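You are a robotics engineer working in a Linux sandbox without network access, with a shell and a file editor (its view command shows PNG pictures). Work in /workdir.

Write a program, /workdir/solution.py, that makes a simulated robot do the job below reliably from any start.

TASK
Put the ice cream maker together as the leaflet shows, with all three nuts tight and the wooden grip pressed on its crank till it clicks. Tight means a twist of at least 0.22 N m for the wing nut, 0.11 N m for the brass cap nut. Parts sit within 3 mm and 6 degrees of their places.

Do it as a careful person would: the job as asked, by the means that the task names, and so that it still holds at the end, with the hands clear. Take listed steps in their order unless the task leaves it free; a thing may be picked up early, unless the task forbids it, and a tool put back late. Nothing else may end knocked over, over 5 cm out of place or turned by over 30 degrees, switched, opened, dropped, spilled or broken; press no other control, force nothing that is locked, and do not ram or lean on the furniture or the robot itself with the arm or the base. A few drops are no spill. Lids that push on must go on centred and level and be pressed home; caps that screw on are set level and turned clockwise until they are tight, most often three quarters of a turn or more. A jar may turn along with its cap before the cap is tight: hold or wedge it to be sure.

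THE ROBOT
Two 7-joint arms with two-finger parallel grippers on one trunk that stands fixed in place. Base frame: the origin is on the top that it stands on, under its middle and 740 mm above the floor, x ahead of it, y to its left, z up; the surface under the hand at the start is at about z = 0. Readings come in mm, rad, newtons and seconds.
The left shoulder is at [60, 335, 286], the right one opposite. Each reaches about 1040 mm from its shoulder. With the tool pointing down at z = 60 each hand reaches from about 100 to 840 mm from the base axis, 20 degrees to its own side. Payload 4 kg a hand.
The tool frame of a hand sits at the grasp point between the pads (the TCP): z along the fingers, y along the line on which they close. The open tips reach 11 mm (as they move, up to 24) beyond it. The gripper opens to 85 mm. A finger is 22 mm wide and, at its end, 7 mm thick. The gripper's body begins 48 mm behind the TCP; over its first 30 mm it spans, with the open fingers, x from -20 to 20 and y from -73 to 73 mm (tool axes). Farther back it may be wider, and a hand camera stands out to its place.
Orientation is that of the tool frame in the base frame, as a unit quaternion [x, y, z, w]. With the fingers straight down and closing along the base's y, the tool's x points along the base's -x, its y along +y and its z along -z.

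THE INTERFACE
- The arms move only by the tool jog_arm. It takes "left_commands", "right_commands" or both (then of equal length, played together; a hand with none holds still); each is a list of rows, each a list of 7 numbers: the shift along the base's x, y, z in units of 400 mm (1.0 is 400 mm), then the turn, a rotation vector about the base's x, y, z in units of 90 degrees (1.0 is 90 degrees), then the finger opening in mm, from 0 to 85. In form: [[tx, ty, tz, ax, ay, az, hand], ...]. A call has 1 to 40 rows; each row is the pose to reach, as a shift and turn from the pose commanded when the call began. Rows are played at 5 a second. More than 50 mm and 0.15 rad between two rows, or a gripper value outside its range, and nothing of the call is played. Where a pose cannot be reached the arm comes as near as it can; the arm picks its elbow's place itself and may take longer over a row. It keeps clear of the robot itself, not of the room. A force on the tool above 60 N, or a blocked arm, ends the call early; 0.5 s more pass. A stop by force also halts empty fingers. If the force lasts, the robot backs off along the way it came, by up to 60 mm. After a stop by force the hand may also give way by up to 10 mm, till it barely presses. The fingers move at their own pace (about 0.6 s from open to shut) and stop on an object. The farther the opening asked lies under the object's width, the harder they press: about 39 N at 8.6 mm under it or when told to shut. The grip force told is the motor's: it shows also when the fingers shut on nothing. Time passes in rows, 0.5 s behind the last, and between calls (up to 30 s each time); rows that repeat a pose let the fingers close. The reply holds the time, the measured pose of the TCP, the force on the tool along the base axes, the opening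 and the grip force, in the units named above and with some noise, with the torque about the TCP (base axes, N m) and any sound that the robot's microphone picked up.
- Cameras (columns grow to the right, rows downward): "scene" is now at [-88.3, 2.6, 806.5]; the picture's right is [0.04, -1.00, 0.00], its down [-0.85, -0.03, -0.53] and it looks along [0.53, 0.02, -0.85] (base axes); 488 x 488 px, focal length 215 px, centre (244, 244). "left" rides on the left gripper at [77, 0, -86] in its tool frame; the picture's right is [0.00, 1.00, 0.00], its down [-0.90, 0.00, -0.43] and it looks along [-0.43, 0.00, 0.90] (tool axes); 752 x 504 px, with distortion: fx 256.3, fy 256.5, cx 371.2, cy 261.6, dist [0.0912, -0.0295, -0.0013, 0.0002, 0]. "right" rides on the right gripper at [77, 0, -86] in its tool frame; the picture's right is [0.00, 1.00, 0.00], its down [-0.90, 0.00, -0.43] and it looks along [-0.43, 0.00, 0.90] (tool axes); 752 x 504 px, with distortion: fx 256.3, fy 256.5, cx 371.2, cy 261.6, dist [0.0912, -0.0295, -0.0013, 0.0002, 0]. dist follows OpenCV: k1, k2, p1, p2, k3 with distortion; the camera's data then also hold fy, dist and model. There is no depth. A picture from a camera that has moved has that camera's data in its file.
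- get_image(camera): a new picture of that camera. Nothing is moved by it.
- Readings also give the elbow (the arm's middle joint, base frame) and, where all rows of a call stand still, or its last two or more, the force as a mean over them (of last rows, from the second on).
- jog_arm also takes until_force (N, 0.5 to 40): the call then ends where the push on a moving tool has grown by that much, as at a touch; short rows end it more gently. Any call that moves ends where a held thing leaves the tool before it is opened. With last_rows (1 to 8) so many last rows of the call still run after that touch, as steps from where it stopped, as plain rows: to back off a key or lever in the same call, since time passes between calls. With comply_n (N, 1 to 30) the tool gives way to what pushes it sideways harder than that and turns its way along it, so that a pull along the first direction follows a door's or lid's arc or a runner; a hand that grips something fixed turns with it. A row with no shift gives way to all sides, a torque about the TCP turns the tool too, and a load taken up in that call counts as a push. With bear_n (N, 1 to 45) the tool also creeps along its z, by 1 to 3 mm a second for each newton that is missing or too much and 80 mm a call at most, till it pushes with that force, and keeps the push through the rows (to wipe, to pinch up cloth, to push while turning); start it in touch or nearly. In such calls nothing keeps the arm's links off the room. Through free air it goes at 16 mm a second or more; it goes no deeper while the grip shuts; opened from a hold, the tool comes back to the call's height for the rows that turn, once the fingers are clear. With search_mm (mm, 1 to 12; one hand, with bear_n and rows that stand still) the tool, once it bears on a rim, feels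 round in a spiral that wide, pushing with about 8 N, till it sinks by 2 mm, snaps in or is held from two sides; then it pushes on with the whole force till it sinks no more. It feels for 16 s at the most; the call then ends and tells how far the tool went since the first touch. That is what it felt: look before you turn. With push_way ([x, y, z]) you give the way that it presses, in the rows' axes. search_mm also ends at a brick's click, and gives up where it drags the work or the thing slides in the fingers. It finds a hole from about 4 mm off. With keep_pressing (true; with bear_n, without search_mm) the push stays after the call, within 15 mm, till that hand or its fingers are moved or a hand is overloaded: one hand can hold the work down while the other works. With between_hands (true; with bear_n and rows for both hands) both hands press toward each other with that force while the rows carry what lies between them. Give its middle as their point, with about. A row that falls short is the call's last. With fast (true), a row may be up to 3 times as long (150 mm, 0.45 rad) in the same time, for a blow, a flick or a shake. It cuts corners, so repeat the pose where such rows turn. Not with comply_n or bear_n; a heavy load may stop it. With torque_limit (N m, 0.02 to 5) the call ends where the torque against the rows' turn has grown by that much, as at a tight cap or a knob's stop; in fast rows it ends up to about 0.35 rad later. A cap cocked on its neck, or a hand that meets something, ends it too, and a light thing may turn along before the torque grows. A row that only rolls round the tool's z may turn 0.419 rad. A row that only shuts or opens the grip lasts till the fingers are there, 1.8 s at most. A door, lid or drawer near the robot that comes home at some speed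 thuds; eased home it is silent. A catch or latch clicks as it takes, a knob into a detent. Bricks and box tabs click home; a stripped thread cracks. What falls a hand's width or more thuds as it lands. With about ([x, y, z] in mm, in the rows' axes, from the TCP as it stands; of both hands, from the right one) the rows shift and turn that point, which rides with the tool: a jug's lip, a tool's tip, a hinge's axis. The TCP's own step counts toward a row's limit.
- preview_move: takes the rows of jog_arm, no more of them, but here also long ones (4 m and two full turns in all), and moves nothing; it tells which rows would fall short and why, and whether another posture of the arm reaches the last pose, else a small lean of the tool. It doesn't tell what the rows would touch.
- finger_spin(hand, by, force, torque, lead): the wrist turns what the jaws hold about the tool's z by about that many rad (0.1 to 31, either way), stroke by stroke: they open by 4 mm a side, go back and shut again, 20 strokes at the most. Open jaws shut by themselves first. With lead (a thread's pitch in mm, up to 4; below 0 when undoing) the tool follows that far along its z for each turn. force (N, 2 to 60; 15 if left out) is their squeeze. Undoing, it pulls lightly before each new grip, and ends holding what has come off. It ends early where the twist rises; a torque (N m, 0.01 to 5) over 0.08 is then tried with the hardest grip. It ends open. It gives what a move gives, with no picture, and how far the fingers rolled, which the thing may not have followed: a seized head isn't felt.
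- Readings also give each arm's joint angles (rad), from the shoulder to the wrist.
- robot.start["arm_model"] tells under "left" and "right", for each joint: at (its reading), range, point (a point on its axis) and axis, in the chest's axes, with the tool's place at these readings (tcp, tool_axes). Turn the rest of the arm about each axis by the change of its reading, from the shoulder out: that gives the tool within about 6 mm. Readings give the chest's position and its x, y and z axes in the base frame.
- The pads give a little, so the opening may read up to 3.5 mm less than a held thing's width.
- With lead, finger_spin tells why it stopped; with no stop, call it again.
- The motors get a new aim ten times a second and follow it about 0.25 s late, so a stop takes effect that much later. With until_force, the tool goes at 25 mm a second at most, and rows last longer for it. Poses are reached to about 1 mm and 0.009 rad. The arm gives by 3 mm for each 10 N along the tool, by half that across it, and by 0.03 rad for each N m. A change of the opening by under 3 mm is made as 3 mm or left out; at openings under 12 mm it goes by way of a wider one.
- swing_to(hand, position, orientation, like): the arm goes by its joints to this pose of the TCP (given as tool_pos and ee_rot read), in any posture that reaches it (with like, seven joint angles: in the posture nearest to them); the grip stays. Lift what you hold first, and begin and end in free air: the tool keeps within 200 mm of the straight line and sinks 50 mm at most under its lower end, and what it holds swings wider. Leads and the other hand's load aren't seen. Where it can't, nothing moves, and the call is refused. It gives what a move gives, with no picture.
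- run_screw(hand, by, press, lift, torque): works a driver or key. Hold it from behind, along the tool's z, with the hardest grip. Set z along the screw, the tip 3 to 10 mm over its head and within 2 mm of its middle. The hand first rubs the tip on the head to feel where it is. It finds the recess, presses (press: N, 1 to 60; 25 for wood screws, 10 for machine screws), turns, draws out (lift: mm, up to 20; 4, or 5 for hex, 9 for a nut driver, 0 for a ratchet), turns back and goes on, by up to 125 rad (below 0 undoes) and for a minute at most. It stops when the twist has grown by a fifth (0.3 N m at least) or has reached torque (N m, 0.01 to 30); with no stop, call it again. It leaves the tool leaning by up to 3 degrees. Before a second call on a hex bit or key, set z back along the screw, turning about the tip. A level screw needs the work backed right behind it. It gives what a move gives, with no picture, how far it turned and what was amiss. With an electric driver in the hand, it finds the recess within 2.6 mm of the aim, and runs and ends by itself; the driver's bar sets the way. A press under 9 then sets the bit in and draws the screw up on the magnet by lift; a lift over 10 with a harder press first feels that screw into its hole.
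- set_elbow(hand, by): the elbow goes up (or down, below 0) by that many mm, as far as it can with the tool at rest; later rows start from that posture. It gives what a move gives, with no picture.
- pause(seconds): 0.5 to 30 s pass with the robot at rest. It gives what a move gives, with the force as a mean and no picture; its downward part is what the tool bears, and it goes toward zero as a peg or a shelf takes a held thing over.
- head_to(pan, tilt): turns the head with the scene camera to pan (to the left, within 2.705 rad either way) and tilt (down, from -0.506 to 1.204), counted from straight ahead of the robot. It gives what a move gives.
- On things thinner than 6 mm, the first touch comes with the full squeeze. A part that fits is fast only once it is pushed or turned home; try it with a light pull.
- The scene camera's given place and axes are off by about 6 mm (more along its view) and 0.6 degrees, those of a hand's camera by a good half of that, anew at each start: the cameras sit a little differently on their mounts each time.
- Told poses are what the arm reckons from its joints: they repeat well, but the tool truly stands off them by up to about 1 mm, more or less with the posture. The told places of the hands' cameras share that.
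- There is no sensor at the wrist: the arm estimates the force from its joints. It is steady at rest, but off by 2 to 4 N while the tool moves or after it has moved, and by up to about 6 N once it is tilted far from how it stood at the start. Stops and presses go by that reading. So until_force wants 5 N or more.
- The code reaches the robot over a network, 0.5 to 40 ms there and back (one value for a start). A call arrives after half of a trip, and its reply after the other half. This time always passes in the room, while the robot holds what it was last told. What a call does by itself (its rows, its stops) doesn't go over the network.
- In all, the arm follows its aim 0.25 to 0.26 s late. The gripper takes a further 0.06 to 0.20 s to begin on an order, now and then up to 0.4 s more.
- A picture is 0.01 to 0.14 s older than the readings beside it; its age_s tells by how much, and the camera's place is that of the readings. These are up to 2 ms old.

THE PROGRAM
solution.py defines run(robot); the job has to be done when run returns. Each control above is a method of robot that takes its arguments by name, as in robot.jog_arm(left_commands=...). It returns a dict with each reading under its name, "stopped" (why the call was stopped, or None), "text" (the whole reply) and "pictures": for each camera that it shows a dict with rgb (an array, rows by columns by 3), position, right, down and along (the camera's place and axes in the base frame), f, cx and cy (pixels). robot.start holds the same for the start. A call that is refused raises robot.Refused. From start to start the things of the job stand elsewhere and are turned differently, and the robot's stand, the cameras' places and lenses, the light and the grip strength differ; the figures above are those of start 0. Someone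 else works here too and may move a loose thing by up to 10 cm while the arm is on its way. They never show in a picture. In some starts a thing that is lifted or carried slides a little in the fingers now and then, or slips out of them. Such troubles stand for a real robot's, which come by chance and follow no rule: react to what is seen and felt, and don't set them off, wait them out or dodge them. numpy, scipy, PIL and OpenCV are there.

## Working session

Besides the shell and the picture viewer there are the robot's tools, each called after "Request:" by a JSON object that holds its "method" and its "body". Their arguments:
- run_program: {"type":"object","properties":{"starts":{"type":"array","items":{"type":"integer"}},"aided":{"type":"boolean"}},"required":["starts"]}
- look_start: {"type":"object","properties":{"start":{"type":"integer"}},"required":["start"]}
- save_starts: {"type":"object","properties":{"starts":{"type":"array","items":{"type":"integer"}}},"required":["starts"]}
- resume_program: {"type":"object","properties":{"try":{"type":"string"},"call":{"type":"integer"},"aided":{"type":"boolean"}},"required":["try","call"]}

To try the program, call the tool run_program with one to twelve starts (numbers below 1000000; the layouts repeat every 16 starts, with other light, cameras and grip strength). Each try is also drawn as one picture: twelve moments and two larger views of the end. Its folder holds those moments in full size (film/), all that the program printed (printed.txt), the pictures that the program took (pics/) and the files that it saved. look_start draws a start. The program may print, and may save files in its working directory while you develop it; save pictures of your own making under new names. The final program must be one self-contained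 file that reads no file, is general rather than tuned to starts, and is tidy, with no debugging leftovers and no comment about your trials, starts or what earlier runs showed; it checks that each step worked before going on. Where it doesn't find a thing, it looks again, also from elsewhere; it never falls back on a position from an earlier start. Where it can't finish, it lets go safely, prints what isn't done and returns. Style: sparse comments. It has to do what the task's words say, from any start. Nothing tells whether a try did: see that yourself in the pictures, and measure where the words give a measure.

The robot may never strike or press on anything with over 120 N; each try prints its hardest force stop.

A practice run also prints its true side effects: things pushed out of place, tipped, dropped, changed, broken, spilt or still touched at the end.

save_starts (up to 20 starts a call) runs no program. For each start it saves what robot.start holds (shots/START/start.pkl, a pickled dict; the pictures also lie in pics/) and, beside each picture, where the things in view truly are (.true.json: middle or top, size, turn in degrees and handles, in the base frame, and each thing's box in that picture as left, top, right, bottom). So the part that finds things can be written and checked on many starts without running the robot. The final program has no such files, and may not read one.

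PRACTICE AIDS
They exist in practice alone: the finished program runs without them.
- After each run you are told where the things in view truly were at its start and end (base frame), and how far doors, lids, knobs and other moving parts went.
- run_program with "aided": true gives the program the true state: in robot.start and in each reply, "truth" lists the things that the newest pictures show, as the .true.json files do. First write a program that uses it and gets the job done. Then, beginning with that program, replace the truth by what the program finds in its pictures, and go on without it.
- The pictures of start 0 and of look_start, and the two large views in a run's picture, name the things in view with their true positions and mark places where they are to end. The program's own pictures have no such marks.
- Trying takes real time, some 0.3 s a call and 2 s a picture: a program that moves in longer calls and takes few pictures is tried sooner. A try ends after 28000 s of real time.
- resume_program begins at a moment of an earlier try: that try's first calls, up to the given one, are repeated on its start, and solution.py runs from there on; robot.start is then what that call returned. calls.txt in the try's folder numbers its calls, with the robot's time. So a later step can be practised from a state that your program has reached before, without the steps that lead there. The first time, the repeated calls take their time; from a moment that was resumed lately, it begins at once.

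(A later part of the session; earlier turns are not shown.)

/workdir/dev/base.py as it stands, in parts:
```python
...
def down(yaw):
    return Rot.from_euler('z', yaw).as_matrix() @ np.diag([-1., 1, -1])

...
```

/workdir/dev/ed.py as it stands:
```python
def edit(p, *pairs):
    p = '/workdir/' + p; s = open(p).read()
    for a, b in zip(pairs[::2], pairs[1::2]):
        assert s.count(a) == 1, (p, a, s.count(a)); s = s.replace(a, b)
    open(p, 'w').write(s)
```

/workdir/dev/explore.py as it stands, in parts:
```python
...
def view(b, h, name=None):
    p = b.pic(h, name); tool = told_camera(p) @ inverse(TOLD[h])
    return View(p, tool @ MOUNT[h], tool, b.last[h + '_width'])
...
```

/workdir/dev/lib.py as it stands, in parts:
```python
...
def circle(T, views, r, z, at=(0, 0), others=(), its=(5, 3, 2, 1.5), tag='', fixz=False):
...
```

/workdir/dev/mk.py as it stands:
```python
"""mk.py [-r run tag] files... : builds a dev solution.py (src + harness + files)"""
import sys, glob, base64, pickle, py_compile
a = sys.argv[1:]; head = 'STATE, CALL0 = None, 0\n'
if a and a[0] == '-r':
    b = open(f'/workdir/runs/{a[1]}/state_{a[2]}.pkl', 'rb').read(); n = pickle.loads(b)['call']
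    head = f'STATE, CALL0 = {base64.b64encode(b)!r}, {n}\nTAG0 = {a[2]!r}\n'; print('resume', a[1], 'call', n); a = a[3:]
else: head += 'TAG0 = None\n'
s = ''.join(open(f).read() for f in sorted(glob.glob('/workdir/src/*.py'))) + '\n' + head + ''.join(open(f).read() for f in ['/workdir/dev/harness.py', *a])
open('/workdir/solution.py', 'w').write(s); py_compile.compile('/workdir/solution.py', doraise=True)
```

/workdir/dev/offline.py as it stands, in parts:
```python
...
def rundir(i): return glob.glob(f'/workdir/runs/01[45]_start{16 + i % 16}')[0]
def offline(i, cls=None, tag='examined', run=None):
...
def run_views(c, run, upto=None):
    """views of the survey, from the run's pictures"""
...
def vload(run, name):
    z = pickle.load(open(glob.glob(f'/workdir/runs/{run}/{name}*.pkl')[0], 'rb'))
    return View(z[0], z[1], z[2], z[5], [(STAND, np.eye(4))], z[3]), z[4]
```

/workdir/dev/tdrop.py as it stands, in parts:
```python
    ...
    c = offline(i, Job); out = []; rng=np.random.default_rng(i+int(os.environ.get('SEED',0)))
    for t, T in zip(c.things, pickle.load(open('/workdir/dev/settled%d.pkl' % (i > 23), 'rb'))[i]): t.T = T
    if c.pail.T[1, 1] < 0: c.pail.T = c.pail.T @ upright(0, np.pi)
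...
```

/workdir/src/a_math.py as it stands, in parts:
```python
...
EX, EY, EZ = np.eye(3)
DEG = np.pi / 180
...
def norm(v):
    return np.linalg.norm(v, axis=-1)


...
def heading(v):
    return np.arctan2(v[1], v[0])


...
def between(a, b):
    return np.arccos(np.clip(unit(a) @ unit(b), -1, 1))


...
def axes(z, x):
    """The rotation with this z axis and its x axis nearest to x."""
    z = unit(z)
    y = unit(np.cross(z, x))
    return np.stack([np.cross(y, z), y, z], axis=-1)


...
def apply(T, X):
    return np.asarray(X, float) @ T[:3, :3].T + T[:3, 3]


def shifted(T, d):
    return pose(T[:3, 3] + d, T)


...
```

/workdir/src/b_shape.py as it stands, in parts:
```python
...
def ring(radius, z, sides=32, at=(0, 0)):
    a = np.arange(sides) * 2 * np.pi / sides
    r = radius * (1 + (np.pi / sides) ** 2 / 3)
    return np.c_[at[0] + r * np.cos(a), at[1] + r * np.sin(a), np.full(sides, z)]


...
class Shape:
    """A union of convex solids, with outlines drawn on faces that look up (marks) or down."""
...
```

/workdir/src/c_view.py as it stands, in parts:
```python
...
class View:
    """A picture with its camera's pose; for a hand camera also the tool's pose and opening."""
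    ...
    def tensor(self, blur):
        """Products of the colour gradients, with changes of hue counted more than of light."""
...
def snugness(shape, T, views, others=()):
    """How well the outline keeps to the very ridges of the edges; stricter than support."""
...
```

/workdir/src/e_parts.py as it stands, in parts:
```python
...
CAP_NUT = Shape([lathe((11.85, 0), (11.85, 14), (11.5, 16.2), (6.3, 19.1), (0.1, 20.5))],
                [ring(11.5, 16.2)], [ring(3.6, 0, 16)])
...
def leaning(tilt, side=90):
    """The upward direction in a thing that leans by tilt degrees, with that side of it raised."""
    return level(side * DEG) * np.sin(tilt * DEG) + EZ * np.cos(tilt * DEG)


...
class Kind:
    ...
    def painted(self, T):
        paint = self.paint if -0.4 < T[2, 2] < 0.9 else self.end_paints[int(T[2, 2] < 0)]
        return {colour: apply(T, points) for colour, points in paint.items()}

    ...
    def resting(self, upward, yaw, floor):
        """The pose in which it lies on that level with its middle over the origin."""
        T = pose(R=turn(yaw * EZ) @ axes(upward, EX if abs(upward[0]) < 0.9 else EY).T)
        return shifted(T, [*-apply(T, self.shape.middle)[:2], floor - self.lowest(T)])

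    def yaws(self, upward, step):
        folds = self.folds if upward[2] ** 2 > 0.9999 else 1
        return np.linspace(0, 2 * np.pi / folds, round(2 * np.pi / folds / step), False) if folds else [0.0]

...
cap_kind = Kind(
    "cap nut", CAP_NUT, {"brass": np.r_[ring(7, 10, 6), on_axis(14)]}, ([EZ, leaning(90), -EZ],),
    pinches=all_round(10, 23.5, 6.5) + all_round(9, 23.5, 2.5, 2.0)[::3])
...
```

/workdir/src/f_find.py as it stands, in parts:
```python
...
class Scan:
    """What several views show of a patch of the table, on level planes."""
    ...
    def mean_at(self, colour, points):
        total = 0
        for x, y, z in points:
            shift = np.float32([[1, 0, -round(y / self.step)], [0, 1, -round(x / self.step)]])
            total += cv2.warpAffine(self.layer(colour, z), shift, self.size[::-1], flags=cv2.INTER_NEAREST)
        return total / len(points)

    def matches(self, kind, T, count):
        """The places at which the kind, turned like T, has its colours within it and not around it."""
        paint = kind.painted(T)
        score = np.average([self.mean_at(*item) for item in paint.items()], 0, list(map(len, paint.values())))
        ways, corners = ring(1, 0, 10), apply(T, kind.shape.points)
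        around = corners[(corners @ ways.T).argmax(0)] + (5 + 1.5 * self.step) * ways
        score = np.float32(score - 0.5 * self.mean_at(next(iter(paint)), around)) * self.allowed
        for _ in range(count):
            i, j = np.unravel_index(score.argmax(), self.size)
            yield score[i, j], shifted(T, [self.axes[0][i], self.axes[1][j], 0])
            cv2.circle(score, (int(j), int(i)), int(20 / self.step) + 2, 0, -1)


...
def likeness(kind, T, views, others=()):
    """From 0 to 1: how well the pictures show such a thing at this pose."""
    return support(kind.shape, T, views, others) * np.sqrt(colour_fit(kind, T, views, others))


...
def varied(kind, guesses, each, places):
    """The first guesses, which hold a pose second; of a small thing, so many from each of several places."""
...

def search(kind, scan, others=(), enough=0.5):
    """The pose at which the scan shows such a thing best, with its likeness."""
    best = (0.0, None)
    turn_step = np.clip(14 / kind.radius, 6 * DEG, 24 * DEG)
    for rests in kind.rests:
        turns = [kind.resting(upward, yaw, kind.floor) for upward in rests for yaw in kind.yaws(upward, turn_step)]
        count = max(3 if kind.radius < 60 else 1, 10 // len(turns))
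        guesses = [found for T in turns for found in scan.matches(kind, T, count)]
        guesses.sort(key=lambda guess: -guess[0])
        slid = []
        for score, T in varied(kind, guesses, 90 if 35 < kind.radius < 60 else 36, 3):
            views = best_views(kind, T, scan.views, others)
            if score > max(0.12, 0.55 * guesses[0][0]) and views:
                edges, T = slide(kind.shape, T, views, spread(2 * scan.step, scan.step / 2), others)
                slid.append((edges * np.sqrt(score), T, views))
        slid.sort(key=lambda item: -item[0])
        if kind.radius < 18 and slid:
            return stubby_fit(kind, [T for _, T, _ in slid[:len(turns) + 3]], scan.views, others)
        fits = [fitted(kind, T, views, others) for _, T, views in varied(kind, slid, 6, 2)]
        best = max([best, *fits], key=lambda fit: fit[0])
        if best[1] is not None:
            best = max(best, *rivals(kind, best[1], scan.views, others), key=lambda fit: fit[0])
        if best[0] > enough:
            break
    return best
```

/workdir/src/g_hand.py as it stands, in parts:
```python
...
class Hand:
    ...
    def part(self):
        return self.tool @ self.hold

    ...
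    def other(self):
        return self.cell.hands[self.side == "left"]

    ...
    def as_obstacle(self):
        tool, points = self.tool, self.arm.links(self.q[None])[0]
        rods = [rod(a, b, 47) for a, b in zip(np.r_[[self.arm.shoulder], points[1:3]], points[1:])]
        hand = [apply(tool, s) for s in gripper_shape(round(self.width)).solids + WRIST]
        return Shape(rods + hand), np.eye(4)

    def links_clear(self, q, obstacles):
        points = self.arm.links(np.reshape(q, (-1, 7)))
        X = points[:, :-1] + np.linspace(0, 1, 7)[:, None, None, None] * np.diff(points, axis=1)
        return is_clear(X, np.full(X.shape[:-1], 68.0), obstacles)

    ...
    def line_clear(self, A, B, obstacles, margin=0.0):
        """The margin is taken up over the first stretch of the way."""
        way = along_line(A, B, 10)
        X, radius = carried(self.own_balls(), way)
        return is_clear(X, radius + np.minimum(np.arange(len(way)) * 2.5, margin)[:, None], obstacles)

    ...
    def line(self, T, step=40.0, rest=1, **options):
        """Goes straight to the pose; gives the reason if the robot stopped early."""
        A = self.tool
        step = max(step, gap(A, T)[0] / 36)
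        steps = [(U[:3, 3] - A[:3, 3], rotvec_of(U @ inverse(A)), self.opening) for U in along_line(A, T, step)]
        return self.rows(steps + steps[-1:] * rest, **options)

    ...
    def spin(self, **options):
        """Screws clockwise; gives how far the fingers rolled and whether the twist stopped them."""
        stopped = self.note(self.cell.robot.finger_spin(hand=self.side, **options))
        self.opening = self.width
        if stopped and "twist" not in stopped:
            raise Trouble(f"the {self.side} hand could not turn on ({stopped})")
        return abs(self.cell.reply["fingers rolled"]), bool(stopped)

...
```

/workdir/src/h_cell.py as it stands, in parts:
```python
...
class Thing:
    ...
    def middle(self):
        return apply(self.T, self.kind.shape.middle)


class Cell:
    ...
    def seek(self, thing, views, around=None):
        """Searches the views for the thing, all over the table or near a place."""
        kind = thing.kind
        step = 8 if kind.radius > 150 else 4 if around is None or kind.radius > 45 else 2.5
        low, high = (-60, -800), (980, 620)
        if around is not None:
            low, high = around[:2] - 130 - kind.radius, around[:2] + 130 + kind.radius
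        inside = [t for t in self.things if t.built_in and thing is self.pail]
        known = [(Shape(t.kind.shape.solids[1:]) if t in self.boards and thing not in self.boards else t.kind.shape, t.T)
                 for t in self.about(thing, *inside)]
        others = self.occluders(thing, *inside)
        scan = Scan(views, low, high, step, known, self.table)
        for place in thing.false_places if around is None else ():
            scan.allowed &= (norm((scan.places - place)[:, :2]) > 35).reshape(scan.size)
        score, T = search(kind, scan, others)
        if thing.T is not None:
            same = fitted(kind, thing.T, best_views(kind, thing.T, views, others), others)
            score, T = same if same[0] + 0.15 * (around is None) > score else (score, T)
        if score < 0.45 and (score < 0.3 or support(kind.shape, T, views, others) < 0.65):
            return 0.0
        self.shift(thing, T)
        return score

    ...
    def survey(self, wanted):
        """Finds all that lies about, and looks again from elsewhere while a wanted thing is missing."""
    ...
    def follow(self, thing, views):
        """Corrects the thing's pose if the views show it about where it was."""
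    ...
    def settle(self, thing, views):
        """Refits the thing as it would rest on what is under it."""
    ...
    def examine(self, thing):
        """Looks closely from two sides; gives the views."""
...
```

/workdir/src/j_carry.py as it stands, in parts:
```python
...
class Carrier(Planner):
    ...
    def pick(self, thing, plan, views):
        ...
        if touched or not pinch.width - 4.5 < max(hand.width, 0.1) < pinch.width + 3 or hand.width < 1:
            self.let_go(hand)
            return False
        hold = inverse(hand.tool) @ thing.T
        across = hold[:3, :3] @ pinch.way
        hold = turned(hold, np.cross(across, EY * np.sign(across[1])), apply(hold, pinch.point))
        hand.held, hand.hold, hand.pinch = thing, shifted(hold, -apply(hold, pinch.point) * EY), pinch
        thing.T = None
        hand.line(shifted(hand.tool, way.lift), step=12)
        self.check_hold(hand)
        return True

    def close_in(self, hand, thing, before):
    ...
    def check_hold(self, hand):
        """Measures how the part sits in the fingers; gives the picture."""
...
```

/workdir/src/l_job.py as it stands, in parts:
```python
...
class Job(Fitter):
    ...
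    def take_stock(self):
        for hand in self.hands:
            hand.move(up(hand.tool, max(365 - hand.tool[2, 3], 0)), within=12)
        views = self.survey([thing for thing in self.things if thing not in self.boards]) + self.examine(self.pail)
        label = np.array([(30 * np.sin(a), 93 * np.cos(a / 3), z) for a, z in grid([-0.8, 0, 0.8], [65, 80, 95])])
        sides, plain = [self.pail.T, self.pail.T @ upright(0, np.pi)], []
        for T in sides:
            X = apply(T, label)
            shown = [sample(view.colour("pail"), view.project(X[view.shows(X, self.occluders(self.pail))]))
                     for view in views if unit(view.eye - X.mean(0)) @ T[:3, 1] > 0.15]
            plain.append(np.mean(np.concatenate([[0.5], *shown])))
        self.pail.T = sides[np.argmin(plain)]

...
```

View /tmp/m.png

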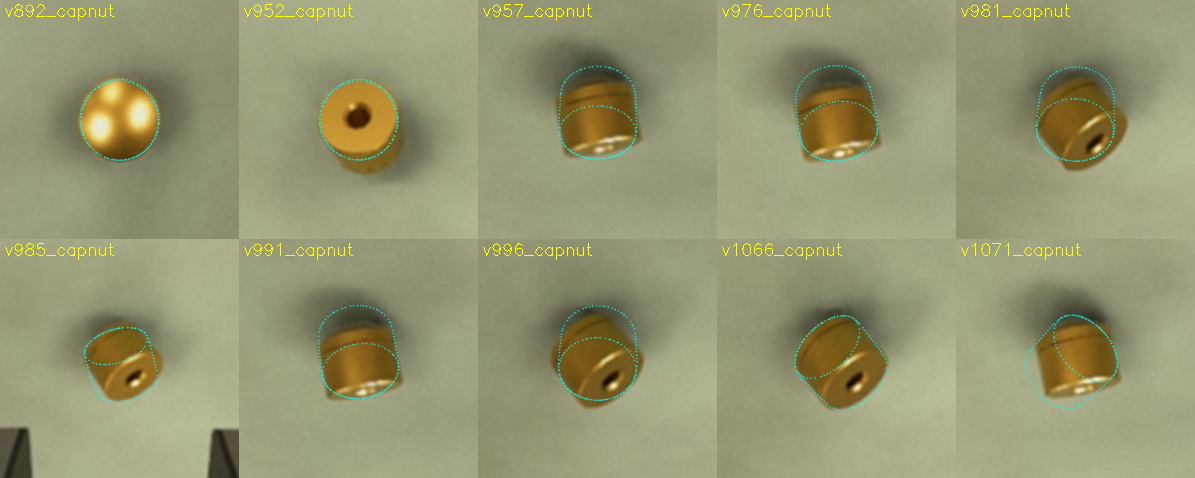

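```bash
cd /workdir && python3 - <<'E'
exec(open('dev/ed.py').read())
edit('src/e_parts.py', '([EZ, leaning(90), -EZ],),', '([EZ, leaning(90), leaning(148), -EZ],),')
edit('src/g_hand.py', 'if stopped and "twist" not in stopped:', 'if stopped and "twist" not in stopped and "too hard" not in stopped:')
edit('src/f_find.py', '''    for rests in kind.rests:
        turns''', '''    for breadth, rests in itertools.product(breadths, kind.rests):
        turns''',
 'def search(kind, scan, others=(), enough=0.5):\n    """The pose at which the scan shows such a thing best, with its likeness."""',
 'def search(kind, scan, others=(), breadths=(1,), enough=0.5):\n    """The pose at which the scan shows such a thing best, with its likeness; a wider search tries more places."""',
 'count = max(3 if kind.radius < 60 else 1, 10 // len(turns))', 'count = breadth * max(3 if kind.radius < 60 else 1, 10 // len(turns))',
 'else 36, 3):', 'else 36, 3 * breadth):',
 'varied(kind, slid, 6, 2)]', 'varied(kind, slid, 6, 2 * breadth)]',
 'if score > max(0.12, 0.55 * guesses[0][0]) and views:', 'if score > max(0.12, 0.55 * guesses[0][0] / breadth) and views:')
edit('src/h_cell.py', 'score, T = search(kind, scan, others)', 'score, T = search(kind, scan, others, (1, 5) if around is None and kind.radius < 35 else (1,))')
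edit('src/l_job.py', '''        views = self.survey([thing for thing in self.things if thing not in self.boards]) + self.examine(self.pail)
''', '''        # A part that a first survey has missed is looked for again when its turn comes.
        wanted = [self.pail, self.leaflet] if self.calibrated else [t for t in self.things if t not in self.boards]
        views = self.survey(wanted) + self.examine(self.pail)
''')
edit('src/j_carry.py', '''        hand.line(shifted(hand.tool, way.lift), step=12)
        self.check_hold(hand)
        return True
''', '''        self.lift(hand, way.lift)
        self.check_hold(hand)
        return True

    def lift(self, hand, way):
        """Raises the held part; near the table's edge it is first carried inwards, low down."""
        depths = -(self.table[:, :2] @ hand.part[:2, 3] + self.table[:, 2])
        inward = np.r_[np.minimum(depths - 130, 0) @ self.table[:, :2], 0]
        low, obstacles = shifted(hand.tool, 0.45 * way), [*self.obstacles(), hand.other.as_obstacle()]
        for share in (1, 0.7, 0.4) if norm(inward) > 20 else ():
            T = shifted(hand.tool, way + share * inward)
            q = hand.arm.follow(hand.q, T)
            if q is not None and hand.line_clear(low, T, obstacles, 10) and hand.links_clear(q, obstacles):
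                hand.line(low, step=12, rest=0)
                return hand.line(T, step=15)
        return hand.line(shifted(hand.tool, way), step=12)
''')
E
cat > /tmp/t9.py <<'E'
exec(open('/workdir/dev/offline.py').read())
print({k.name: round(k.radius) for k in (cap_kind, grip_kind, wing_kind, crank_kind, lid_kind)})
run='/workdir/runs/059_start138'; c=offline(26,Job,'s0',run); views,scene=run_views(c,run)
t0=time.time(); print(c.seek(c.grip,views), c.grip.T is not None and c.grip.middle, time.time()-t0)
c=offline(22,Job,'s7','/workdir/runs/059_start134')
prev=None
for n in ('v892','v896','v952','v957','v976','v981','v985','v991','v996','v1066','v1071','v1087','v1092'):
    v,Ts=vload('059_start134',n+'_cap'); c.cap.T=None; t0=time.time()
    s=c.seek(c.cap,[v],apply(Ts[0],CAP_NUT.middle)); c.settle(c.cap,[v]); o='%s %.2f %s tilt %.0f yaw %.0f snug %.2f'%(n,s,c.cap.middle.round(1),between(c.cap.T[:3,2],EZ)/DEG,heading(c.cap.T[:3,2])/DEG,snugness(CAP_NUT,c.cap.T,[v]))
    if prev is not None and n!='v952':
        c.cap.T=None; s=c.seek(c.cap,[prev,v],apply(Ts[0],CAP_NUT.middle)); c.settle(c.cap,[prev,v]); o+=' | two: %.2f %s tilt %.0f yaw %.0f'%(s,c.cap.middle.round(1),between(c.cap.T[:3,2],EZ)/DEG,heading(c.cap.T[:3,2])/DEG)
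    print(o,'%.0fs'%(time.time()-t0)); prev=v
E
python3 /tmp/t9.py
```

```text
{'cap nut': 16, 'grip': 26, 'wing nut': 22, 'crank': 48, 'lid': 53}
0.0 False 11.850094318389893
v892 0.74 [ 748.4 -318.4   10.3] tilt 0 yaw 147 snug 0.79 1s
v896 0.68 [ 748.2 -317.1   10.3] tilt 0 yaw -112 snug 0.74 | two: 0.75 [ 748.3 -318.1   10.3] tilt 0 yaw -126 3s
v952 0.85 [ 790.4 -295.7   11.1] tilt 148 yaw -129 snug 0.80 1s
v957 0.80 [ 789.8 -294.3   11.1] tilt 148 yaw -128 snug 0.64 | two: 0.89 [ 790.4 -295.6   11.2] tilt 148 yaw -131 3s
v976 0.82 [ 789.6 -293.2   11.2] tilt 148 yaw -127 snug 0.65 | two: 0.86 [ 789.9 -293.8   11.1] tilt 148 yaw -128 3s
v981 0.80 [ 790.3 -293.6   11.2] tilt 148 yaw -127 snug 0.74 | two: 0.87 [ 789.8 -293.3   11.2] tilt 148 yaw -128 3s
v985 0.81 [ 789.9 -293.2   11.1] tilt 148 yaw -126 snug 0.75 | two: 0.87 [ 790.1 -293.4   11.2] tilt 148 yaw -127 3s
v991 0.80 [ 789.7 -293.    11.1] tilt 148 yaw -128 snug 0.62 | two: 0.86 [ 789.9 -293.1   11.2] tilt 148 yaw -128 3s
v996 0.81 [ 790.3 -293.6   11.2] tilt 148 yaw -128 snug 0.73 | two: 0.87 [ 789.9 -293.3   11.2] tilt 148 yaw -128 3s
v1066 0.83 [ 791.3 -292.5   11.2] tilt 148 yaw -126 snug 0.72 | two: 0.85 [ 790.8 -293.1   11.1] tilt 148 yaw -125 3s
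v1071 0.80 [ 790.7 -291.7   11.1] tilt 148 yaw -126 snug 0.63 | two: 0.86 [ 790.8 -292.1   11.2] tilt 148 yaw -128 3s
v1087 0.86 [ 790.9 -293.    11.1] tilt 148 yaw -129 snug 0.81 | two: 0.89 [ 790.9 -292.9   11.1] tilt 148 yaw -129 3s
v1092 0.82 [ 790.6 -292.1   11.2] tilt 148 yaw -127 snug 0.64 | two: 0.89 [ 790.8 -292.8   11.1] tilt 148 yaw -131 3s
```

```bash
cd /workdir && ls -d runs/*/state_s0.pkl | sed 's/runs.//;s/.state.*//' | tr '\n' ' '; cat > /tmp/t10.py <<'E'
exec(open('/workdir/dev/offline.py').read())
import os
runs=[(os.path.dirname(f),'s0') for f in sorted(glob.glob('/workdir/runs/*/state_s0.pkl'))]+[(rundir(i),'survey') for i in range(16,32)]
runs=runs[int(sys.argv[1])::2]
def strength(view):
    if 'E' not in view.cache:
        J=view.tensor(1.0); e=np.sqrt(J[...,0]+J[...,2]); view.cache['E']=e
    return view.cache['E']
col0=View.colour
def colour(view,name):
    if name=='edge':
        if name not in view.cache:
            e=strength(view); view.cache[name]=np.float32(cv2.dilate(np.clip((e-0.015)/0.03,0,1),np.ones((5,5))))
        return view.cache[name]
    return col0(view,name)
View.colour=colour
def scores(scan,kind,T):
    paint = kind.painted(T)
    inner = np.average([scan.mean_at(*item) for item in paint.items()], 0, list(map(len, paint.values())))
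    ways, corners = ring(1, 0, 10), apply(T, kind.shape.points)
    rim = corners[(corners @ ways.T).argmax(0)]
    out=scan.mean_at(next(iter(paint)), rim + (5 + 1.5 * scan.step) * ways)
    e=scan.mean_at('edge',rim); eo=scan.mean_at('edge',rim+12*ways)
    return [inner-0.5*out, inner-out, (inner-0.5*out)*e, (inner-0.3*out)*e*e, (inner-0.3*out)*e*(e-0.5*eo), inner*e*(e-0.7*eo)]
for run,tag in runs:
    i=16+int(run.split('start')[1])%16
    try: c=offline(i,Job,tag,run); views,scene=run_views(c,run)
    except Exception as e: continue
    if len(views)<5: continue
    true = pickle.load(open('/workdir/dev/settled%d.pkl' % (i > 23), 'rb'))[i]
    for t,T in zip(c.things,true): t.T=T; t.built_in=False
    o=''
    for t in c.things[-4:]:
        kind=t.kind
        known = [(Shape(u.kind.shape.solids[1:]) if u in c.boards else u.kind.shape, u.T) for u in c.things[:c.things.index(t)]]
        scan=Scan(views,(-60, -800), (980, 620),4,known,c.table)
        turns = [kind.resting(upward, yaw, kind.floor) for upward in kind.rests[0] for yaw in kind.yaws(upward, 24*DEG)]
        S=np.max([scores(scan,kind,T) for T in turns],0)*scan.allowed
        r=[]
        for s in S:
            s=np.float32(s); 
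            for k in range(60):
                a,b=np.unravel_index(s.argmax(),s.shape); p=np.array([scan.axes[0][a],scan.axes[1][b]])
                if min(norm(p-u.middle[:2]) for u in c.things[c.things.index(t):] if u.kind is kind)<18: break
                cv2.circle(s,(int(b),int(a)),7,0,-1)
            r.append(k)
        o+=' %s %s'%(kind.name[:4],','.join(map(str,r)))
    print(run[-12:],o,flush=True)
E
export OMP_NUM_THREADS=1 OPENBLAS_NUM_THREADS=1; (python3 /tmp/t10.py 0 > /tmp/a.txt 2>&1 & python3 /tmp/t10.py 1 > /tmp/b.txt 2>&1; wait); echo; cat /tmp/a.txt /tmp/b.txt | sed 's/ [a-z ]\{4\} 0,0,0,0,0,0//g'
```

```text
038_start17 038_start20 038_start26 043_start16 043_start17 043_start18 043_start19 043_start20 043_start26 044_start20 044_start25 044_start31 056_start101 056_start102 056_start103 056_start104 056_start107 056_start108 057_start113 057_start114 057_start119 057_start123 057_start125 057_start126 059_start129 059_start131 059_start133 059_start134 059_start136 059_start138 
/038_start17  grip 1,0,0,0,1,3 wing 0,0,0,0,0,1 wing 0,0,0,0,0,1
/038_start26  grip 0,0,0,0,0,4 wing 0,0,0,0,0,6
/043_start17  grip 1,0,0,0,1,3 wing 0,0,0,0,0,1 wing 0,0,0,0,0,1
/043_start19  wing 0,0,0,0,0,9 wing 0,0,0,0,0,9
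/043_start26  grip 0,0,0,0,0,4 wing 0,0,0,0,0,8
/044_start25  cap  3,1,2,1,0,0 grip 0,0,0,0,0,3 wing 0,0,0,0,0,7
056_start101  cap  2,0,0,0,0,0
056_start103  grip 1,0,0,0,1,1
056_start107  wing 1,2,0,0,0,9
057_start113  grip 3,1,0,0,2,6 wing 0,0,0,0,1,7 wing 1,0,0,1,1,7
057_start119  grip 1,0,0,0,0,1
057_start125  wing 0,0,0,0,0,9
059_start129  grip 0,0,0,0,1,3
059_start133  grip 0,0,0,0,0,2
059_start136 
/014_start16  wing 0,0,0,0,0,1 wing 0,0,0,0,0,1
/014_start18  cap  4,2,2,3,0,0 wing 0,0,0,0,1,4 wing 0,0,0,0,2,9
/014_start20  wing 0,0,0,0,0,10
/014_start22 
/015_start24 
/015_start26  grip 0,0,0,0,0,5 wing 0,0,0,0,0,10
/015_start28 
/015_start30 
/038_start20  wing 0,0,0,0,0,9
/043_start16 
/043_start18  cap  5,2,2,3,0,0 wing 0,0,0,0,1,2 wing 0,0,0,0,2,10
/043_start20  wing 0,0,0,0,0,9
/044_start20  wing 0,0,0,0,0,8
/044_start31 
056_start102 
056_start104 
056_start108 
057_start114  wing 0,0,0,0,0,7 wing 0,0,0,0,0,9
057_start123  wing 0,0,0,0,0,3
057_start126  wing 0,0,0,0,0,4
059_start131  wing 0,0,0,0,0,9 wing 0,0,0,0,0,9
059_start134 
059_start138  grip 22,2,7,10,14,30 wing 0,0,0,1,0,0 wing 17,0,9,19,1,15
/014_start17  grip 0,0,0,0,1,4
/014_start19  wing 0,0,0,0,0,8 wing 0,0,0,0,0,8
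/014_start21 
/014_start23 
/015_start25  cap  3,1,2,1,0,0 grip 0,0,0,0,0,2 wing 0,0,0,0,0,8
/015_start27  wing 0,0,0,0,0,10
/015_start29  wing 0,0,0,0,0,15
/015_start31 
```

```bash
cd /workdir && python3 - <<'E'
exec(open('dev/ed.py').read())
edit('src/f_find.py', '''    for breadth, rests in itertools.product(breadths, kind.rests):
''', '''    passes = ((2, 1.0), (5, 0.5)) if wide and kind.radius < 35 else ((1, 0.5),)
    for (breadth, contrast), rests in itertools.product(passes, kind.rests):
''',
 'def search(kind, scan, others=(), breadths=(1,), enough=0.5):\n    """The pose at which the scan shows such a thing best, with its likeness; a wider search tries more places."""',
 'def search(kind, scan, others, wide):\n    """The pose at which the scan shows such a thing best, with its likeness; a wide scan has more places to try."""',
 'scan.matches(kind, T, count)', 'scan.matches(kind, T, count, contrast)',
 'def matches(self, kind, T, count):', 'def matches(self, kind, T, count, contrast):',
 'score - 0.5 * self.mean_at', 'score - contrast * self.mean_at',
 'if best[0] > enough:', 'if best[0] > 0.5:')
edit('src/h_cell.py', 'search(kind, scan, others, (1, 5) if around is None and kind.radius < 35 else (1,))', 'search(kind, scan, others, wide=around is None)')
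E
grep -n "search(" dev/*.py src/*.py | cut -c1-140
cat > dev/tsmall.py <<'E'
"""small parts in every recorded first survey"""
exec(open('/workdir/dev/offline.py').read())
import os
runs=[(os.path.dirname(f),'s0') for f in sorted(glob.glob('/workdir/runs/*/state_s0.pkl'))]+[(rundir(i),'survey') for i in range(16,32)]
for run,tag in [r for r in runs if r[0].split('/')[-1]>=(sys.argv[2:] or ['0'])[0]][int(sys.argv[1])::2]:
    i=16+int(run.split('start')[1])%16
    try: c=offline(i,Job,tag,run); views,scene=run_views(c,run)
    except Exception as e: continue
    if len(views)<5: continue
    true = pickle.load(open('/workdir/dev/settled%d.pkl' % (i > 23), 'rb'))[i]
    for t in c.things[-4:]: t.T=None
    out=[]; t0=time.time()
    for t in c.things[-4:]:
        s=c.seek(t,views)
        if t.T is None: out.append(t.kind.name + ':NONE'); continue
        d, U = min(((norm(apply(U, t.kind.shape.middle) - t.middle), U) for u, U in zip(c.things, true) if u.kind is t.kind), key=lambda x: x[0])
        out.append('%s %.2f' % (t.kind.name[:4], s) + (' !!%.0f/%.0f' % (d, between(U[:3, 2], t.T[:3, 2]) / DEG) if d > 8 or between(U[:3, 2], t.T[:3, 2]) > 0.4 else ''))
    print(run[-12:], '%.0fs' % (time.time() - t0), ' '.join(out), flush=True)
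E
export OMP_NUM_THREADS=1 OPENBLAS_NUM_THREADS=1; (python3 dev/tsmall.py 0 > /tmp/a.txt 2>&1 & python3 dev/tsmall.py 1 > /tmp/b.txt 2>&1; wait); echo; cat /tmp/a.txt /tmp/b.txt
```

```text
src/f_find.py:144:def search(kind, scan, others, wide):
src/h_cell.py:72:        score, T = search(kind, scan, others, wide=around is None)

/038_start17 21s cap  0.67 grip 0.82 wing 0.75 !!3/33 wing 0.72
/038_start26 20s cap  0.73 grip 0.85 wing 0.78 wing 0.78
/043_start17 21s cap  0.69 grip 0.84 wing 0.77 wing 0.74
/043_start19 21s cap  0.78 grip 0.91 wing 0.76 wing 0.69
/043_start26 21s cap  0.74 grip 0.88 wing 0.78 wing 0.77
/044_start25 22s cap  0.66 grip 0.71 wing 0.78 wing 0.72
056_start101 21s cap  0.68 grip 0.67 wing 0.78 wing 0.74
056_start103 21s cap  0.67 grip 0.74 wing 0.81 wing 0.77
056_start107 20s cap  0.71 grip 0.89 wing 0.75 wing 0.69
057_start113 20s cap  0.67 grip 0.60 wing 0.73 !!5/35 wing 0.70
057_start119 20s cap  0.63 grip 0.72 wing 0.77 wing 0.70
057_start125 20s cap  0.83 grip 0.85 wing 0.76 wing 0.73
059_start129 21s cap  0.69 grip 0.76 wing 0.79 wing 0.70
059_start133 22s cap  0.74 !!4/179 grip 0.70 wing 0.79 wing 0.80
059_start136 22s cap  0.69 grip 0.86 wing 0.78 wing 0.73
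/014_start16 21s cap  0.80 grip 0.86 wing 0.76 wing 0.73
/014_start18 20s cap  0.62 grip 0.71 !!2/161 wing 0.75 wing 0.76
/014_start20 19s cap  0.73 grip 0.87 wing 0.83 wing 0.78
/014_start22 21s cap  0.80 grip 0.81 wing 0.78 wing 0.77
/015_start24 21s cap  0.71 grip 0.87 wing 0.78 wing 0.78
/015_start26 21s cap  0.74 grip 0.86 wing 0.80 wing 0.77
/015_start28 19s cap  0.72 grip 0.84 wing 0.82 wing 0.82
/015_start30 19s cap  0.73 grip 0.82 wing 0.82 wing 0.79
/038_start20 21s cap  0.74 grip 0.87 wing 0.78 wing 0.79
/043_start16 21s cap  0.79 grip 0.85 wing 0.75 wing 0.75
/043_start18 21s cap  0.64 grip 0.69 wing 0.76 wing 0.76
/043_start20 21s cap  0.72 grip 0.88 wing 0.82 wing 0.79
/044_start20 21s cap  0.75 grip 0.88 wing 0.81 wing 0.81
/044_start31 21s cap  0.74 grip 0.85 wing 0.84 wing 0.79
056_start102 22s cap  0.67 grip 0.74 wing 0.70 wing 0.68
056_start104 21s cap  0.73 grip 0.86 wing 0.76 wing 0.74
056_start108 20s cap  0.71 grip 0.82 wing 0.84 wing 0.81
057_start114 20s cap  0.72 grip 0.86 wing 0.78 wing 0.77
057_start123 21s cap  0.66 grip 0.80 wing 0.75 wing 0.70
057_start126 19s cap  0.74 grip 0.81 wing 0.83 wing 0.77
059_start131 21s cap  0.81 grip 0.91 wing 0.73 wing 0.68
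059_start134 22s cap  0.72 grip 0.78 wing 0.74 wing 0.74
059_start138 22s cap  0.64 grip 0.58 wing 0.76 wing 0.76
/014_start17 21s cap  0.68 grip 0.84 wing 0.78 wing 0.76
/014_start19 21s cap  0.76 grip 0.90 wing 0.77 wing 0.69
/014_start21 20s cap  0.70 grip 0.72 wing 0.82 wing 0.76
/014_start23 21s cap  0.67 grip 0.88 wing 0.81 wing 0.80
/015_start25 22s cap  0.67 grip 0.69 wing 0.78 wing 0.75
/015_start27 21s cap  0.75 grip 0.90 wing 0.68 wing 0.66
/015_start29 20s cap  0.78 grip 0.83 wing 0.77 wing 0.68
/015_start31 20s cap  0.73 grip 0.88 wing 0.84 wing 0.77
```

```bash
cd /workdir && sed -i 's/hand.line(low, step=12, rest=0)/hand.line(low, step=12)/' src/j_carry.py
python3 dev/mk.py dev/job.py
```

```text
(no output)
```

Request:
{"method": "run_program", "body": {"starts": [202,196,201,208,207,211]}}

```text
start 202: the program ran to its end; ended at 2103 s after 816 calls; force stops 0; side effects: none; picture: runs/060_start202/film.png
truly, at the start (base frame, mm): ice cream pail middle [311.0, -170.0, 104.0], turned 135.0 degrees; cream can middle [135.0, -48.0, 78.0], turned 133.0 degrees; dasher middle [330.0, 24.0, 32.0], turned 75.0 degrees; can lid middle [498.0, -294.0, 21.0], turned 135.0 degrees; cross frame middle [674.0, -339.0, 29.0], turned 44.0 degrees; crank arm middle [569.0, -234.0, 26.0], turned 135.0 degrees; wing nut middle [721.0, -374.0, 8.0], turned 110.0 degrees; wing nut middle [655.0, -130.0, 16.0], turned 25.0 degrees; brass cap nut middle [534.0, -43.0, 10.0], turned -162.0 degrees; crank grip middle [717.0, -167.0, 16.0], turned 45.0 degrees; ice cream maker leaflet middle [370.0, -550.0, 133.0], turned 139.0 degrees; ice cream parts board middle [590.0, -272.0, 9.0], turned 135.0 degrees
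truly, at the end (base frame, mm): ice cream pail middle [310.0, -171.0, 104.0], turned 134.0 degrees; cream can middle [309.0, -171.0, 89.0], turned -78.0 degrees; can lid middle [310.0, -171.0, 166.0], turned -118.0 degrees; cross frame middle [311.0, -170.0, 192.0], turned 134.0 degrees; crank arm middle [335.0, -147.0, 221.0], turned 44.0 degrees; wing nut middle [387.0, -250.0, 205.0], turned 114.0 degrees; wing nut middle [234.0, -92.0, 205.0], turned -131.0 degrees; brass cap nut middle [312.0, -170.0, 226.0], turned 179.0 degrees; crank grip middle [359.0, -123.0, 236.0], turned -34.0 degrees; ice cream maker leaflet middle [370.0, -550.0, 133.0], turned 139.0 degrees
truly, parts that move: toaster browning dial turns from 0 (shut) to 250 (open) degrees: 100 at the start, 100 to 100 on the way, 100 at the end; toaster cancel button slides from 0 (shut) to 2 (open) mm: -0 at the start, -0 to -0 on the way, -0 at the end
The ice cream maker is put together.

start 196: the program ran to its end; ended at 2437 s after 1098 calls; force stops 0; side effects: none; picture: runs/060_start196/film.png
truly, at the start (base frame, mm): ice cream pail middle [265.0, -101.0, 104.0], turned -135.0 degrees; cream can middle [104.0, 156.0, 81.0], turned 143.0 degrees; dasher middle [74.0, 75.0, 36.0], turned -109.0 degrees; can lid middle [482.0, -261.0, 21.0], turned 93.0 degrees; cross frame middle [676.0, -249.0, 29.0], turned -134.0 degrees; crank arm middle [574.0, -166.0, 26.0], turned 131.0 degrees; wing nut middle [495.0, 147.0, 8.0], turned -106.0 degrees; wing nut middle [539.0, 37.0, 8.0], turned 132.0 degrees; brass cap nut middle [562.0, -73.0, 18.0], turned 166.0 degrees; crank grip middle [488.0, -43.0, 12.0], turned -89.0 degrees; ice cream maker leaflet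 middle [376.0, -483.0, 133.0], turned 135.0 degrees; ice cream parts board middle [592.0, -205.0, 9.0], turned 131.0 degrees; ice cream parts board middle [209.0, 180.0, 9.0], turned 135.0 degrees
truly, at the end (base frame, mm): ice cream pail middle [265.0, -102.0, 104.0], turned -136.0 degrees; cream can middle [266.0, -102.0, 89.0], turned -176.0 degrees; can lid middle [266.0, -102.0, 166.0], turned 44.0 degrees; cross frame middle [266.0, -101.0, 192.0], turned 44.0 degrees; crank arm middle [242.0, -77.0, 219.0], turned 135.0 degrees; wing nut middle [187.0, -179.0, 205.0], turned -176.0 degrees; wing nut middle [344.0, -25.0, 205.0], turned 127.0 degrees; brass cap nut middle [266.0, -101.0, 232.0], turned -135.0 degrees; crank grip middle [488.0, -43.0, 12.0], turned -89.0 degrees; ice cream maker leaflet middle [376.0, -483.0, 133.0], turned 135.0 degrees
truly, parts that move: toaster browning dial turns from 0 (shut) to 250 (open) degrees: 100 at the start, 100 to 100 on the way, 100 at the end; toaster cancel button slides from 0 (shut) to 2 (open) mm: -0 at the start, -0 to -0 on the way, -0 at the end
Trouble in putting the can in: the can slipped out of the fingers
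Trouble in putting the dasher in: no free way for the right arm
Trouble in putting the dasher in: no free way for the right arm
Trouble in putting the dasher in: no free way for the right arm
Trouble in putting the dasher in: no free way for the left arm
Trouble in freeing the left hand: no free way for the left arm
Trouble in tightening wing nut 1: the left arm did not get there (stopped (left hand): the held thing left the tool; the commanded pose is now the measured one)
Trouble in freeing the left hand: the wing nut slipped out of the fingers
Trouble in tightening wing nut 2: the wing nut slipped out of the fingers
Trouble in tightening wing nut 2: the wing nut slipped out of the fingers
Trouble in tightening the cap nut: the right hand did not get there (out of reach)
Trouble in tightening the cap nut: the right hand did not get there (out of reach)
Trouble in tightening the cap nut: the right hand did not get there (out of reach)
Trouble in tightening the cap nut: the right hand did not get there (out of reach)
Trouble in tightening the cap nut: the right hand did not get there (out of reach)
Trouble in tightening the cap nut: the right hand did not get there (out of reach)
Not done: tightening the cap nut, pressing the grip on, turning the crank to the label

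start 201: the program ran to its end; ended at 2541 s after 1011 calls; force stops 0; side effects: none; picture: runs/060_start201/film.png
truly, at the start (base frame, mm): ice cream pail middle [382.0, -28.0, 104.0], turned 135.0 degrees; cream can middle [187.0, 113.0, 79.0], turned 126.0 degrees; dasher middle [158.0, 283.0, 36.0], turned 122.0 degrees; can lid middle [536.0, -192.0, 21.0], turned -132.0 degrees; cross frame middle [722.0, -192.0, 29.0], turned -135.0 degrees; crank arm middle [655.0, -82.0, 26.0], turned -159.0 degrees; wing nut middle [577.0, 111.0, 8.0], turned 28.0 degrees; wing nut middle [794.0, -211.0, 8.0], turned -102.0 degrees; brass cap nut middle [559.0, 56.0, 10.0], turned -126.0 degrees; crank grip middle [798.0, -49.0, 17.0], turned 30.0 degrees; ice cream parts board middle [661.0, -131.0, 9.0], turned 135.0 degrees; ice cream maker leaflet middle [437.0, -412.0, 133.0], turned 140.0 degrees; ice cream parts board middle [279.0, 251.0, 9.0], turned 135.0 degrees
truly, at the end (base frame, mm): ice cream pail middle [381.0, -28.0, 104.0], turned 135.0 degrees; cream can middle [380.0, -29.0, 89.0], turned -2.0 degrees; can lid middle [381.0, -29.0, 166.0], turned -1.0 degrees; cross frame middle [381.0, -28.0, 192.0], turned -45.0 degrees; crank arm middle [405.0, -5.0, 221.0], turned 43.0 degrees; wing nut middle [303.0, 50.0, 205.0], turned -168.0 degrees; wing nut middle [459.0, -106.0, 205.0], turned 114.0 degrees; brass cap nut middle [381.0, -27.0, 226.0], turned -46.0 degrees; crank grip middle [430.0, 18.0, 237.0], turned -164.0 degrees; ice cream maker leaflet middle [437.0, -412.0, 133.0], turned 140.0 degrees
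truly, parts that move: toaster browning dial turns from 0 (shut) to 250 (open) degrees: 100 at the start, 100 to 100 on the way, 100 at the end; toaster cancel button slides from 0 (shut) to 2 (open) mm: -0 at the start, -0 to -0 on the way, -0 at the end; toaster lever slides from 0 (shut) to 76 (open) mm: -0 at the start, -0 to -0 on the way, -0 at the end
Trouble in putting the crank on: the crank slipped out of the fingers
Trouble in putting the crank on: the crank slipped out of the fingers
Trouble in tightening the cap nut: no way to bring the cap nut there
Trouble in pressing the grip on: the grip slipped out of the fingers
The ice cream maker is put together.

start 208: the program ran to its end; ended at 1901 s after 773 calls; force stops 0; side effects: none; picture: runs/060_start208/film.png
truly, at the start (base frame, mm): ice cream pail middle [346.0, -64.0, 104.0], turned 135.0 degrees; cream can middle [153.0, 159.0, 81.0], turned 58.0 degrees; dasher middle [450.0, 117.0, 32.0], turned 95.0 degrees; can lid middle [511.0, -214.0, 21.0], turned 135.0 degrees; cross frame middle [664.0, -254.0, 29.0], turned -135.0 degrees; crank arm middle [582.0, -155.0, 26.0], turned 135.0 degrees; wing nut middle [779.0, -137.0, 9.0], turned -24.0 degrees; wing nut middle [764.0, -258.0, 8.0], turned 5.0 degrees; brass cap nut middle [533.0, 106.0, 10.0], turned -73.0 degrees; crank grip middle [621.0, 25.0, 12.0], turned 113.0 degrees; ice cream maker leaflet middle [384.0, -449.0, 133.0], turned 122.0 degrees; ice cream parts board middle [603.0, -193.0, 9.0], turned 135.0 degrees; ice cream parts board middle [241.0, 205.0, 9.0], turned 134.0 degrees
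truly, at the end (base frame, mm): ice cream pail middle [347.0, -63.0, 104.0], turned 133.0 degrees; cream can middle [345.0, -63.0, 89.0], turned -129.0 degrees; can lid middle [345.0, -63.0, 166.0], turned 98.0 degrees; cross frame middle [346.0, -62.0, 192.0], turned -47.0 degrees; crank arm middle [370.0, -40.0, 221.0], turned 43.0 degrees; wing nut middle [422.0, -143.0, 205.0], turned 110.0 degrees; wing nut middle [271.0, 17.0, 205.0], turned 143.0 degrees; brass cap nut middle [346.0, -61.0, 226.0], turned 138.0 degrees; crank grip middle [395.0, -16.0, 236.0], turned -144.0 degrees; ice cream maker leaflet middle [384.0, -449.0, 133.0], turned 122.0 degrees
truly, parts that move: toaster browning dial turns from 0 (shut) to 250 (open) degrees: 100 at the start, 100 to 100 on the way, 100 at the end; toaster cancel button slides from 0 (shut) to 2 (open) mm: -0 at the start, -0 to -0 on the way, -0 at the end; toaster lever slides from 0 (shut) to 76 (open) mm: -0 at the start, -0 to -0 on the way, -0 at the end
The ice cream maker is put together.

start 207: the program ran to its end; ended at 1405 s after 603 calls; force stops 0; side effects: none; picture: runs/060_start207/film.png
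truly, at the start (base frame, mm): ice cream pail middle [382.0, -99.0, 104.0], turned 135.0 degrees; cream can middle [157.0, 2.0, 77.0], turned 65.0 degrees; dasher middle [435.0, 27.0, 32.0], turned 36.0 degrees; can lid middle [585.0, -245.0, 21.0], turned 137.0 degrees; cross frame middle [787.0, -259.0, 29.0], turned 34.0 degrees; crank arm middle [695.0, -158.0, 26.0], turned -154.0 degrees; wing nut middle [551.0, 67.0, 8.0], turned 145.0 degrees; wing nut middle [637.0, -314.0, 16.0], turned -141.0 degrees; brass cap nut middle [472.0, 67.0, 10.0], turned -126.0 degrees; crank grip middle [558.0, -17.0, 12.0], turned 142.0 degrees; ice cream parts board middle [259.0, 158.0, 9.0], turned 137.0 degrees; ice cream maker leaflet middle [432.0, -479.0, 133.0], turned 140.0 degrees; ice cream parts board middle [676.0, -220.0, 9.0], turned 137.0 degrees
truly, at the end (base frame, mm): ice cream pail middle [382.0, -98.0, 104.0], turned 133.0 degrees; cream can middle [383.0, -97.0, 89.0], turned 79.0 degrees; dasher middle [435.0, 27.0, 32.0], turned 24.0 degrees; can lid middle [585.0, -245.0, 21.0], turned 137.0 degrees; cross frame middle [787.0, -259.0, 29.0], turned 34.0 degrees; crank arm middle [695.0, -158.0, 26.0], turned -154.0 degrees; wing nut middle [637.0, -314.0, 16.0], turned -141.0 degrees; brass cap nut middle [621.0, -421.0, 10.0], turned 59.0 degrees; crank grip middle [635.0, -30.0, 25.0], turned -103.0 degrees; ice cream maker leaflet middle [432.0, -479.0, 133.0], turned 140.0 degrees
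Trouble in putting the can in: the can does not go in
Trouble in putting the dasher in: no way to take hold of the dasher
Trouble in putting the dasher in: no way to take hold of the dasher
Trouble in putting the dasher in: no way to take hold of the dasher
Trouble in putting the dasher in: no way to take hold of the dasher
Trouble in putting the dasher in: no way to take hold of the dasher
Trouble in putting the dasher in: no way to take hold of the dasher
Not done: putting the dasher in, pressing the lid on, putting the frame on, tightening wing nut 1, tightening wing nut 2, putting the crank on, tightening the cap nut, pressing the grip on, turning the crank to the label

start 211: the program ran to its end; ended at 1952 s after 778 calls; force stops 0; side effects: none; picture: runs/060_start211/film.png
truly, at the start (base frame, mm): ice cream pail middle [276.0, -134.0, 104.0], turned 135.0 degrees; cream can middle [142.0, 73.0, 81.0], turned -91.0 degrees; dasher middle [280.0, 122.0, 40.0], turned -99.0 degrees; can lid middle [472.0, -272.0, 21.0], turned 162.0 degrees; cross frame middle [631.0, -328.0, 23.0], turned 63.0 degrees; crank arm middle [534.0, -199.0, 26.0], turned 135.0 degrees; wing nut middle [635.0, -95.0, 9.0], turned -50.0 degrees; wing nut middle [542.0, -58.0, 9.0], turned -152.0 degrees; brass cap nut middle [466.0, 7.0, 10.0], turned 160.0 degrees; crank grip middle [456.0, -106.0, 12.0], turned -162.0 degrees; ice cream maker leaflet middle [345.0, -507.0, 133.0], turned 137.0 degrees; ice cream parts board middle [555.0, -237.0, 9.0], turned 135.0 degrees
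truly, at the end (base frame, mm): ice cream pail middle [275.0, -135.0, 104.0], turned 135.0 degrees; cream can middle [275.0, -137.0, 89.0], turned -96.0 degrees; can lid middle [274.0, -136.0, 166.0], turned 179.0 degrees; cross frame middle [275.0, -136.0, 192.0], turned -46.0 degrees; crank arm middle [299.0, -113.0, 221.0], turned 43.0 degrees; wing nut middle [352.0, -214.0, 205.0], turned -155.0 degrees; wing nut middle [198.0, -57.0, 205.0], turned 162.0 degrees; brass cap nut middle [275.0, -135.0, 226.0], turned 88.0 degrees; crank grip middle [324.0, -90.0, 237.0], turned 99.0 degrees; ice cream maker leaflet middle [345.0, -507.0, 133.0], turned 137.0 degrees
truly, parts that move: toaster browning dial turns from 0 (shut) to 250 (open) degrees: 100 at the start, 100 to 100 on the way, 100 at the end; toaster cancel button slides from 0 (shut) to 2 (open) mm: -0 at the start, -0 to -0 on the way, -0 at the end; toaster lever slides from 0 (shut) to 76 (open) mm: -0 at the start, -0 to -0 on the way, -0 at the end
The ice cream maker is put together.
```

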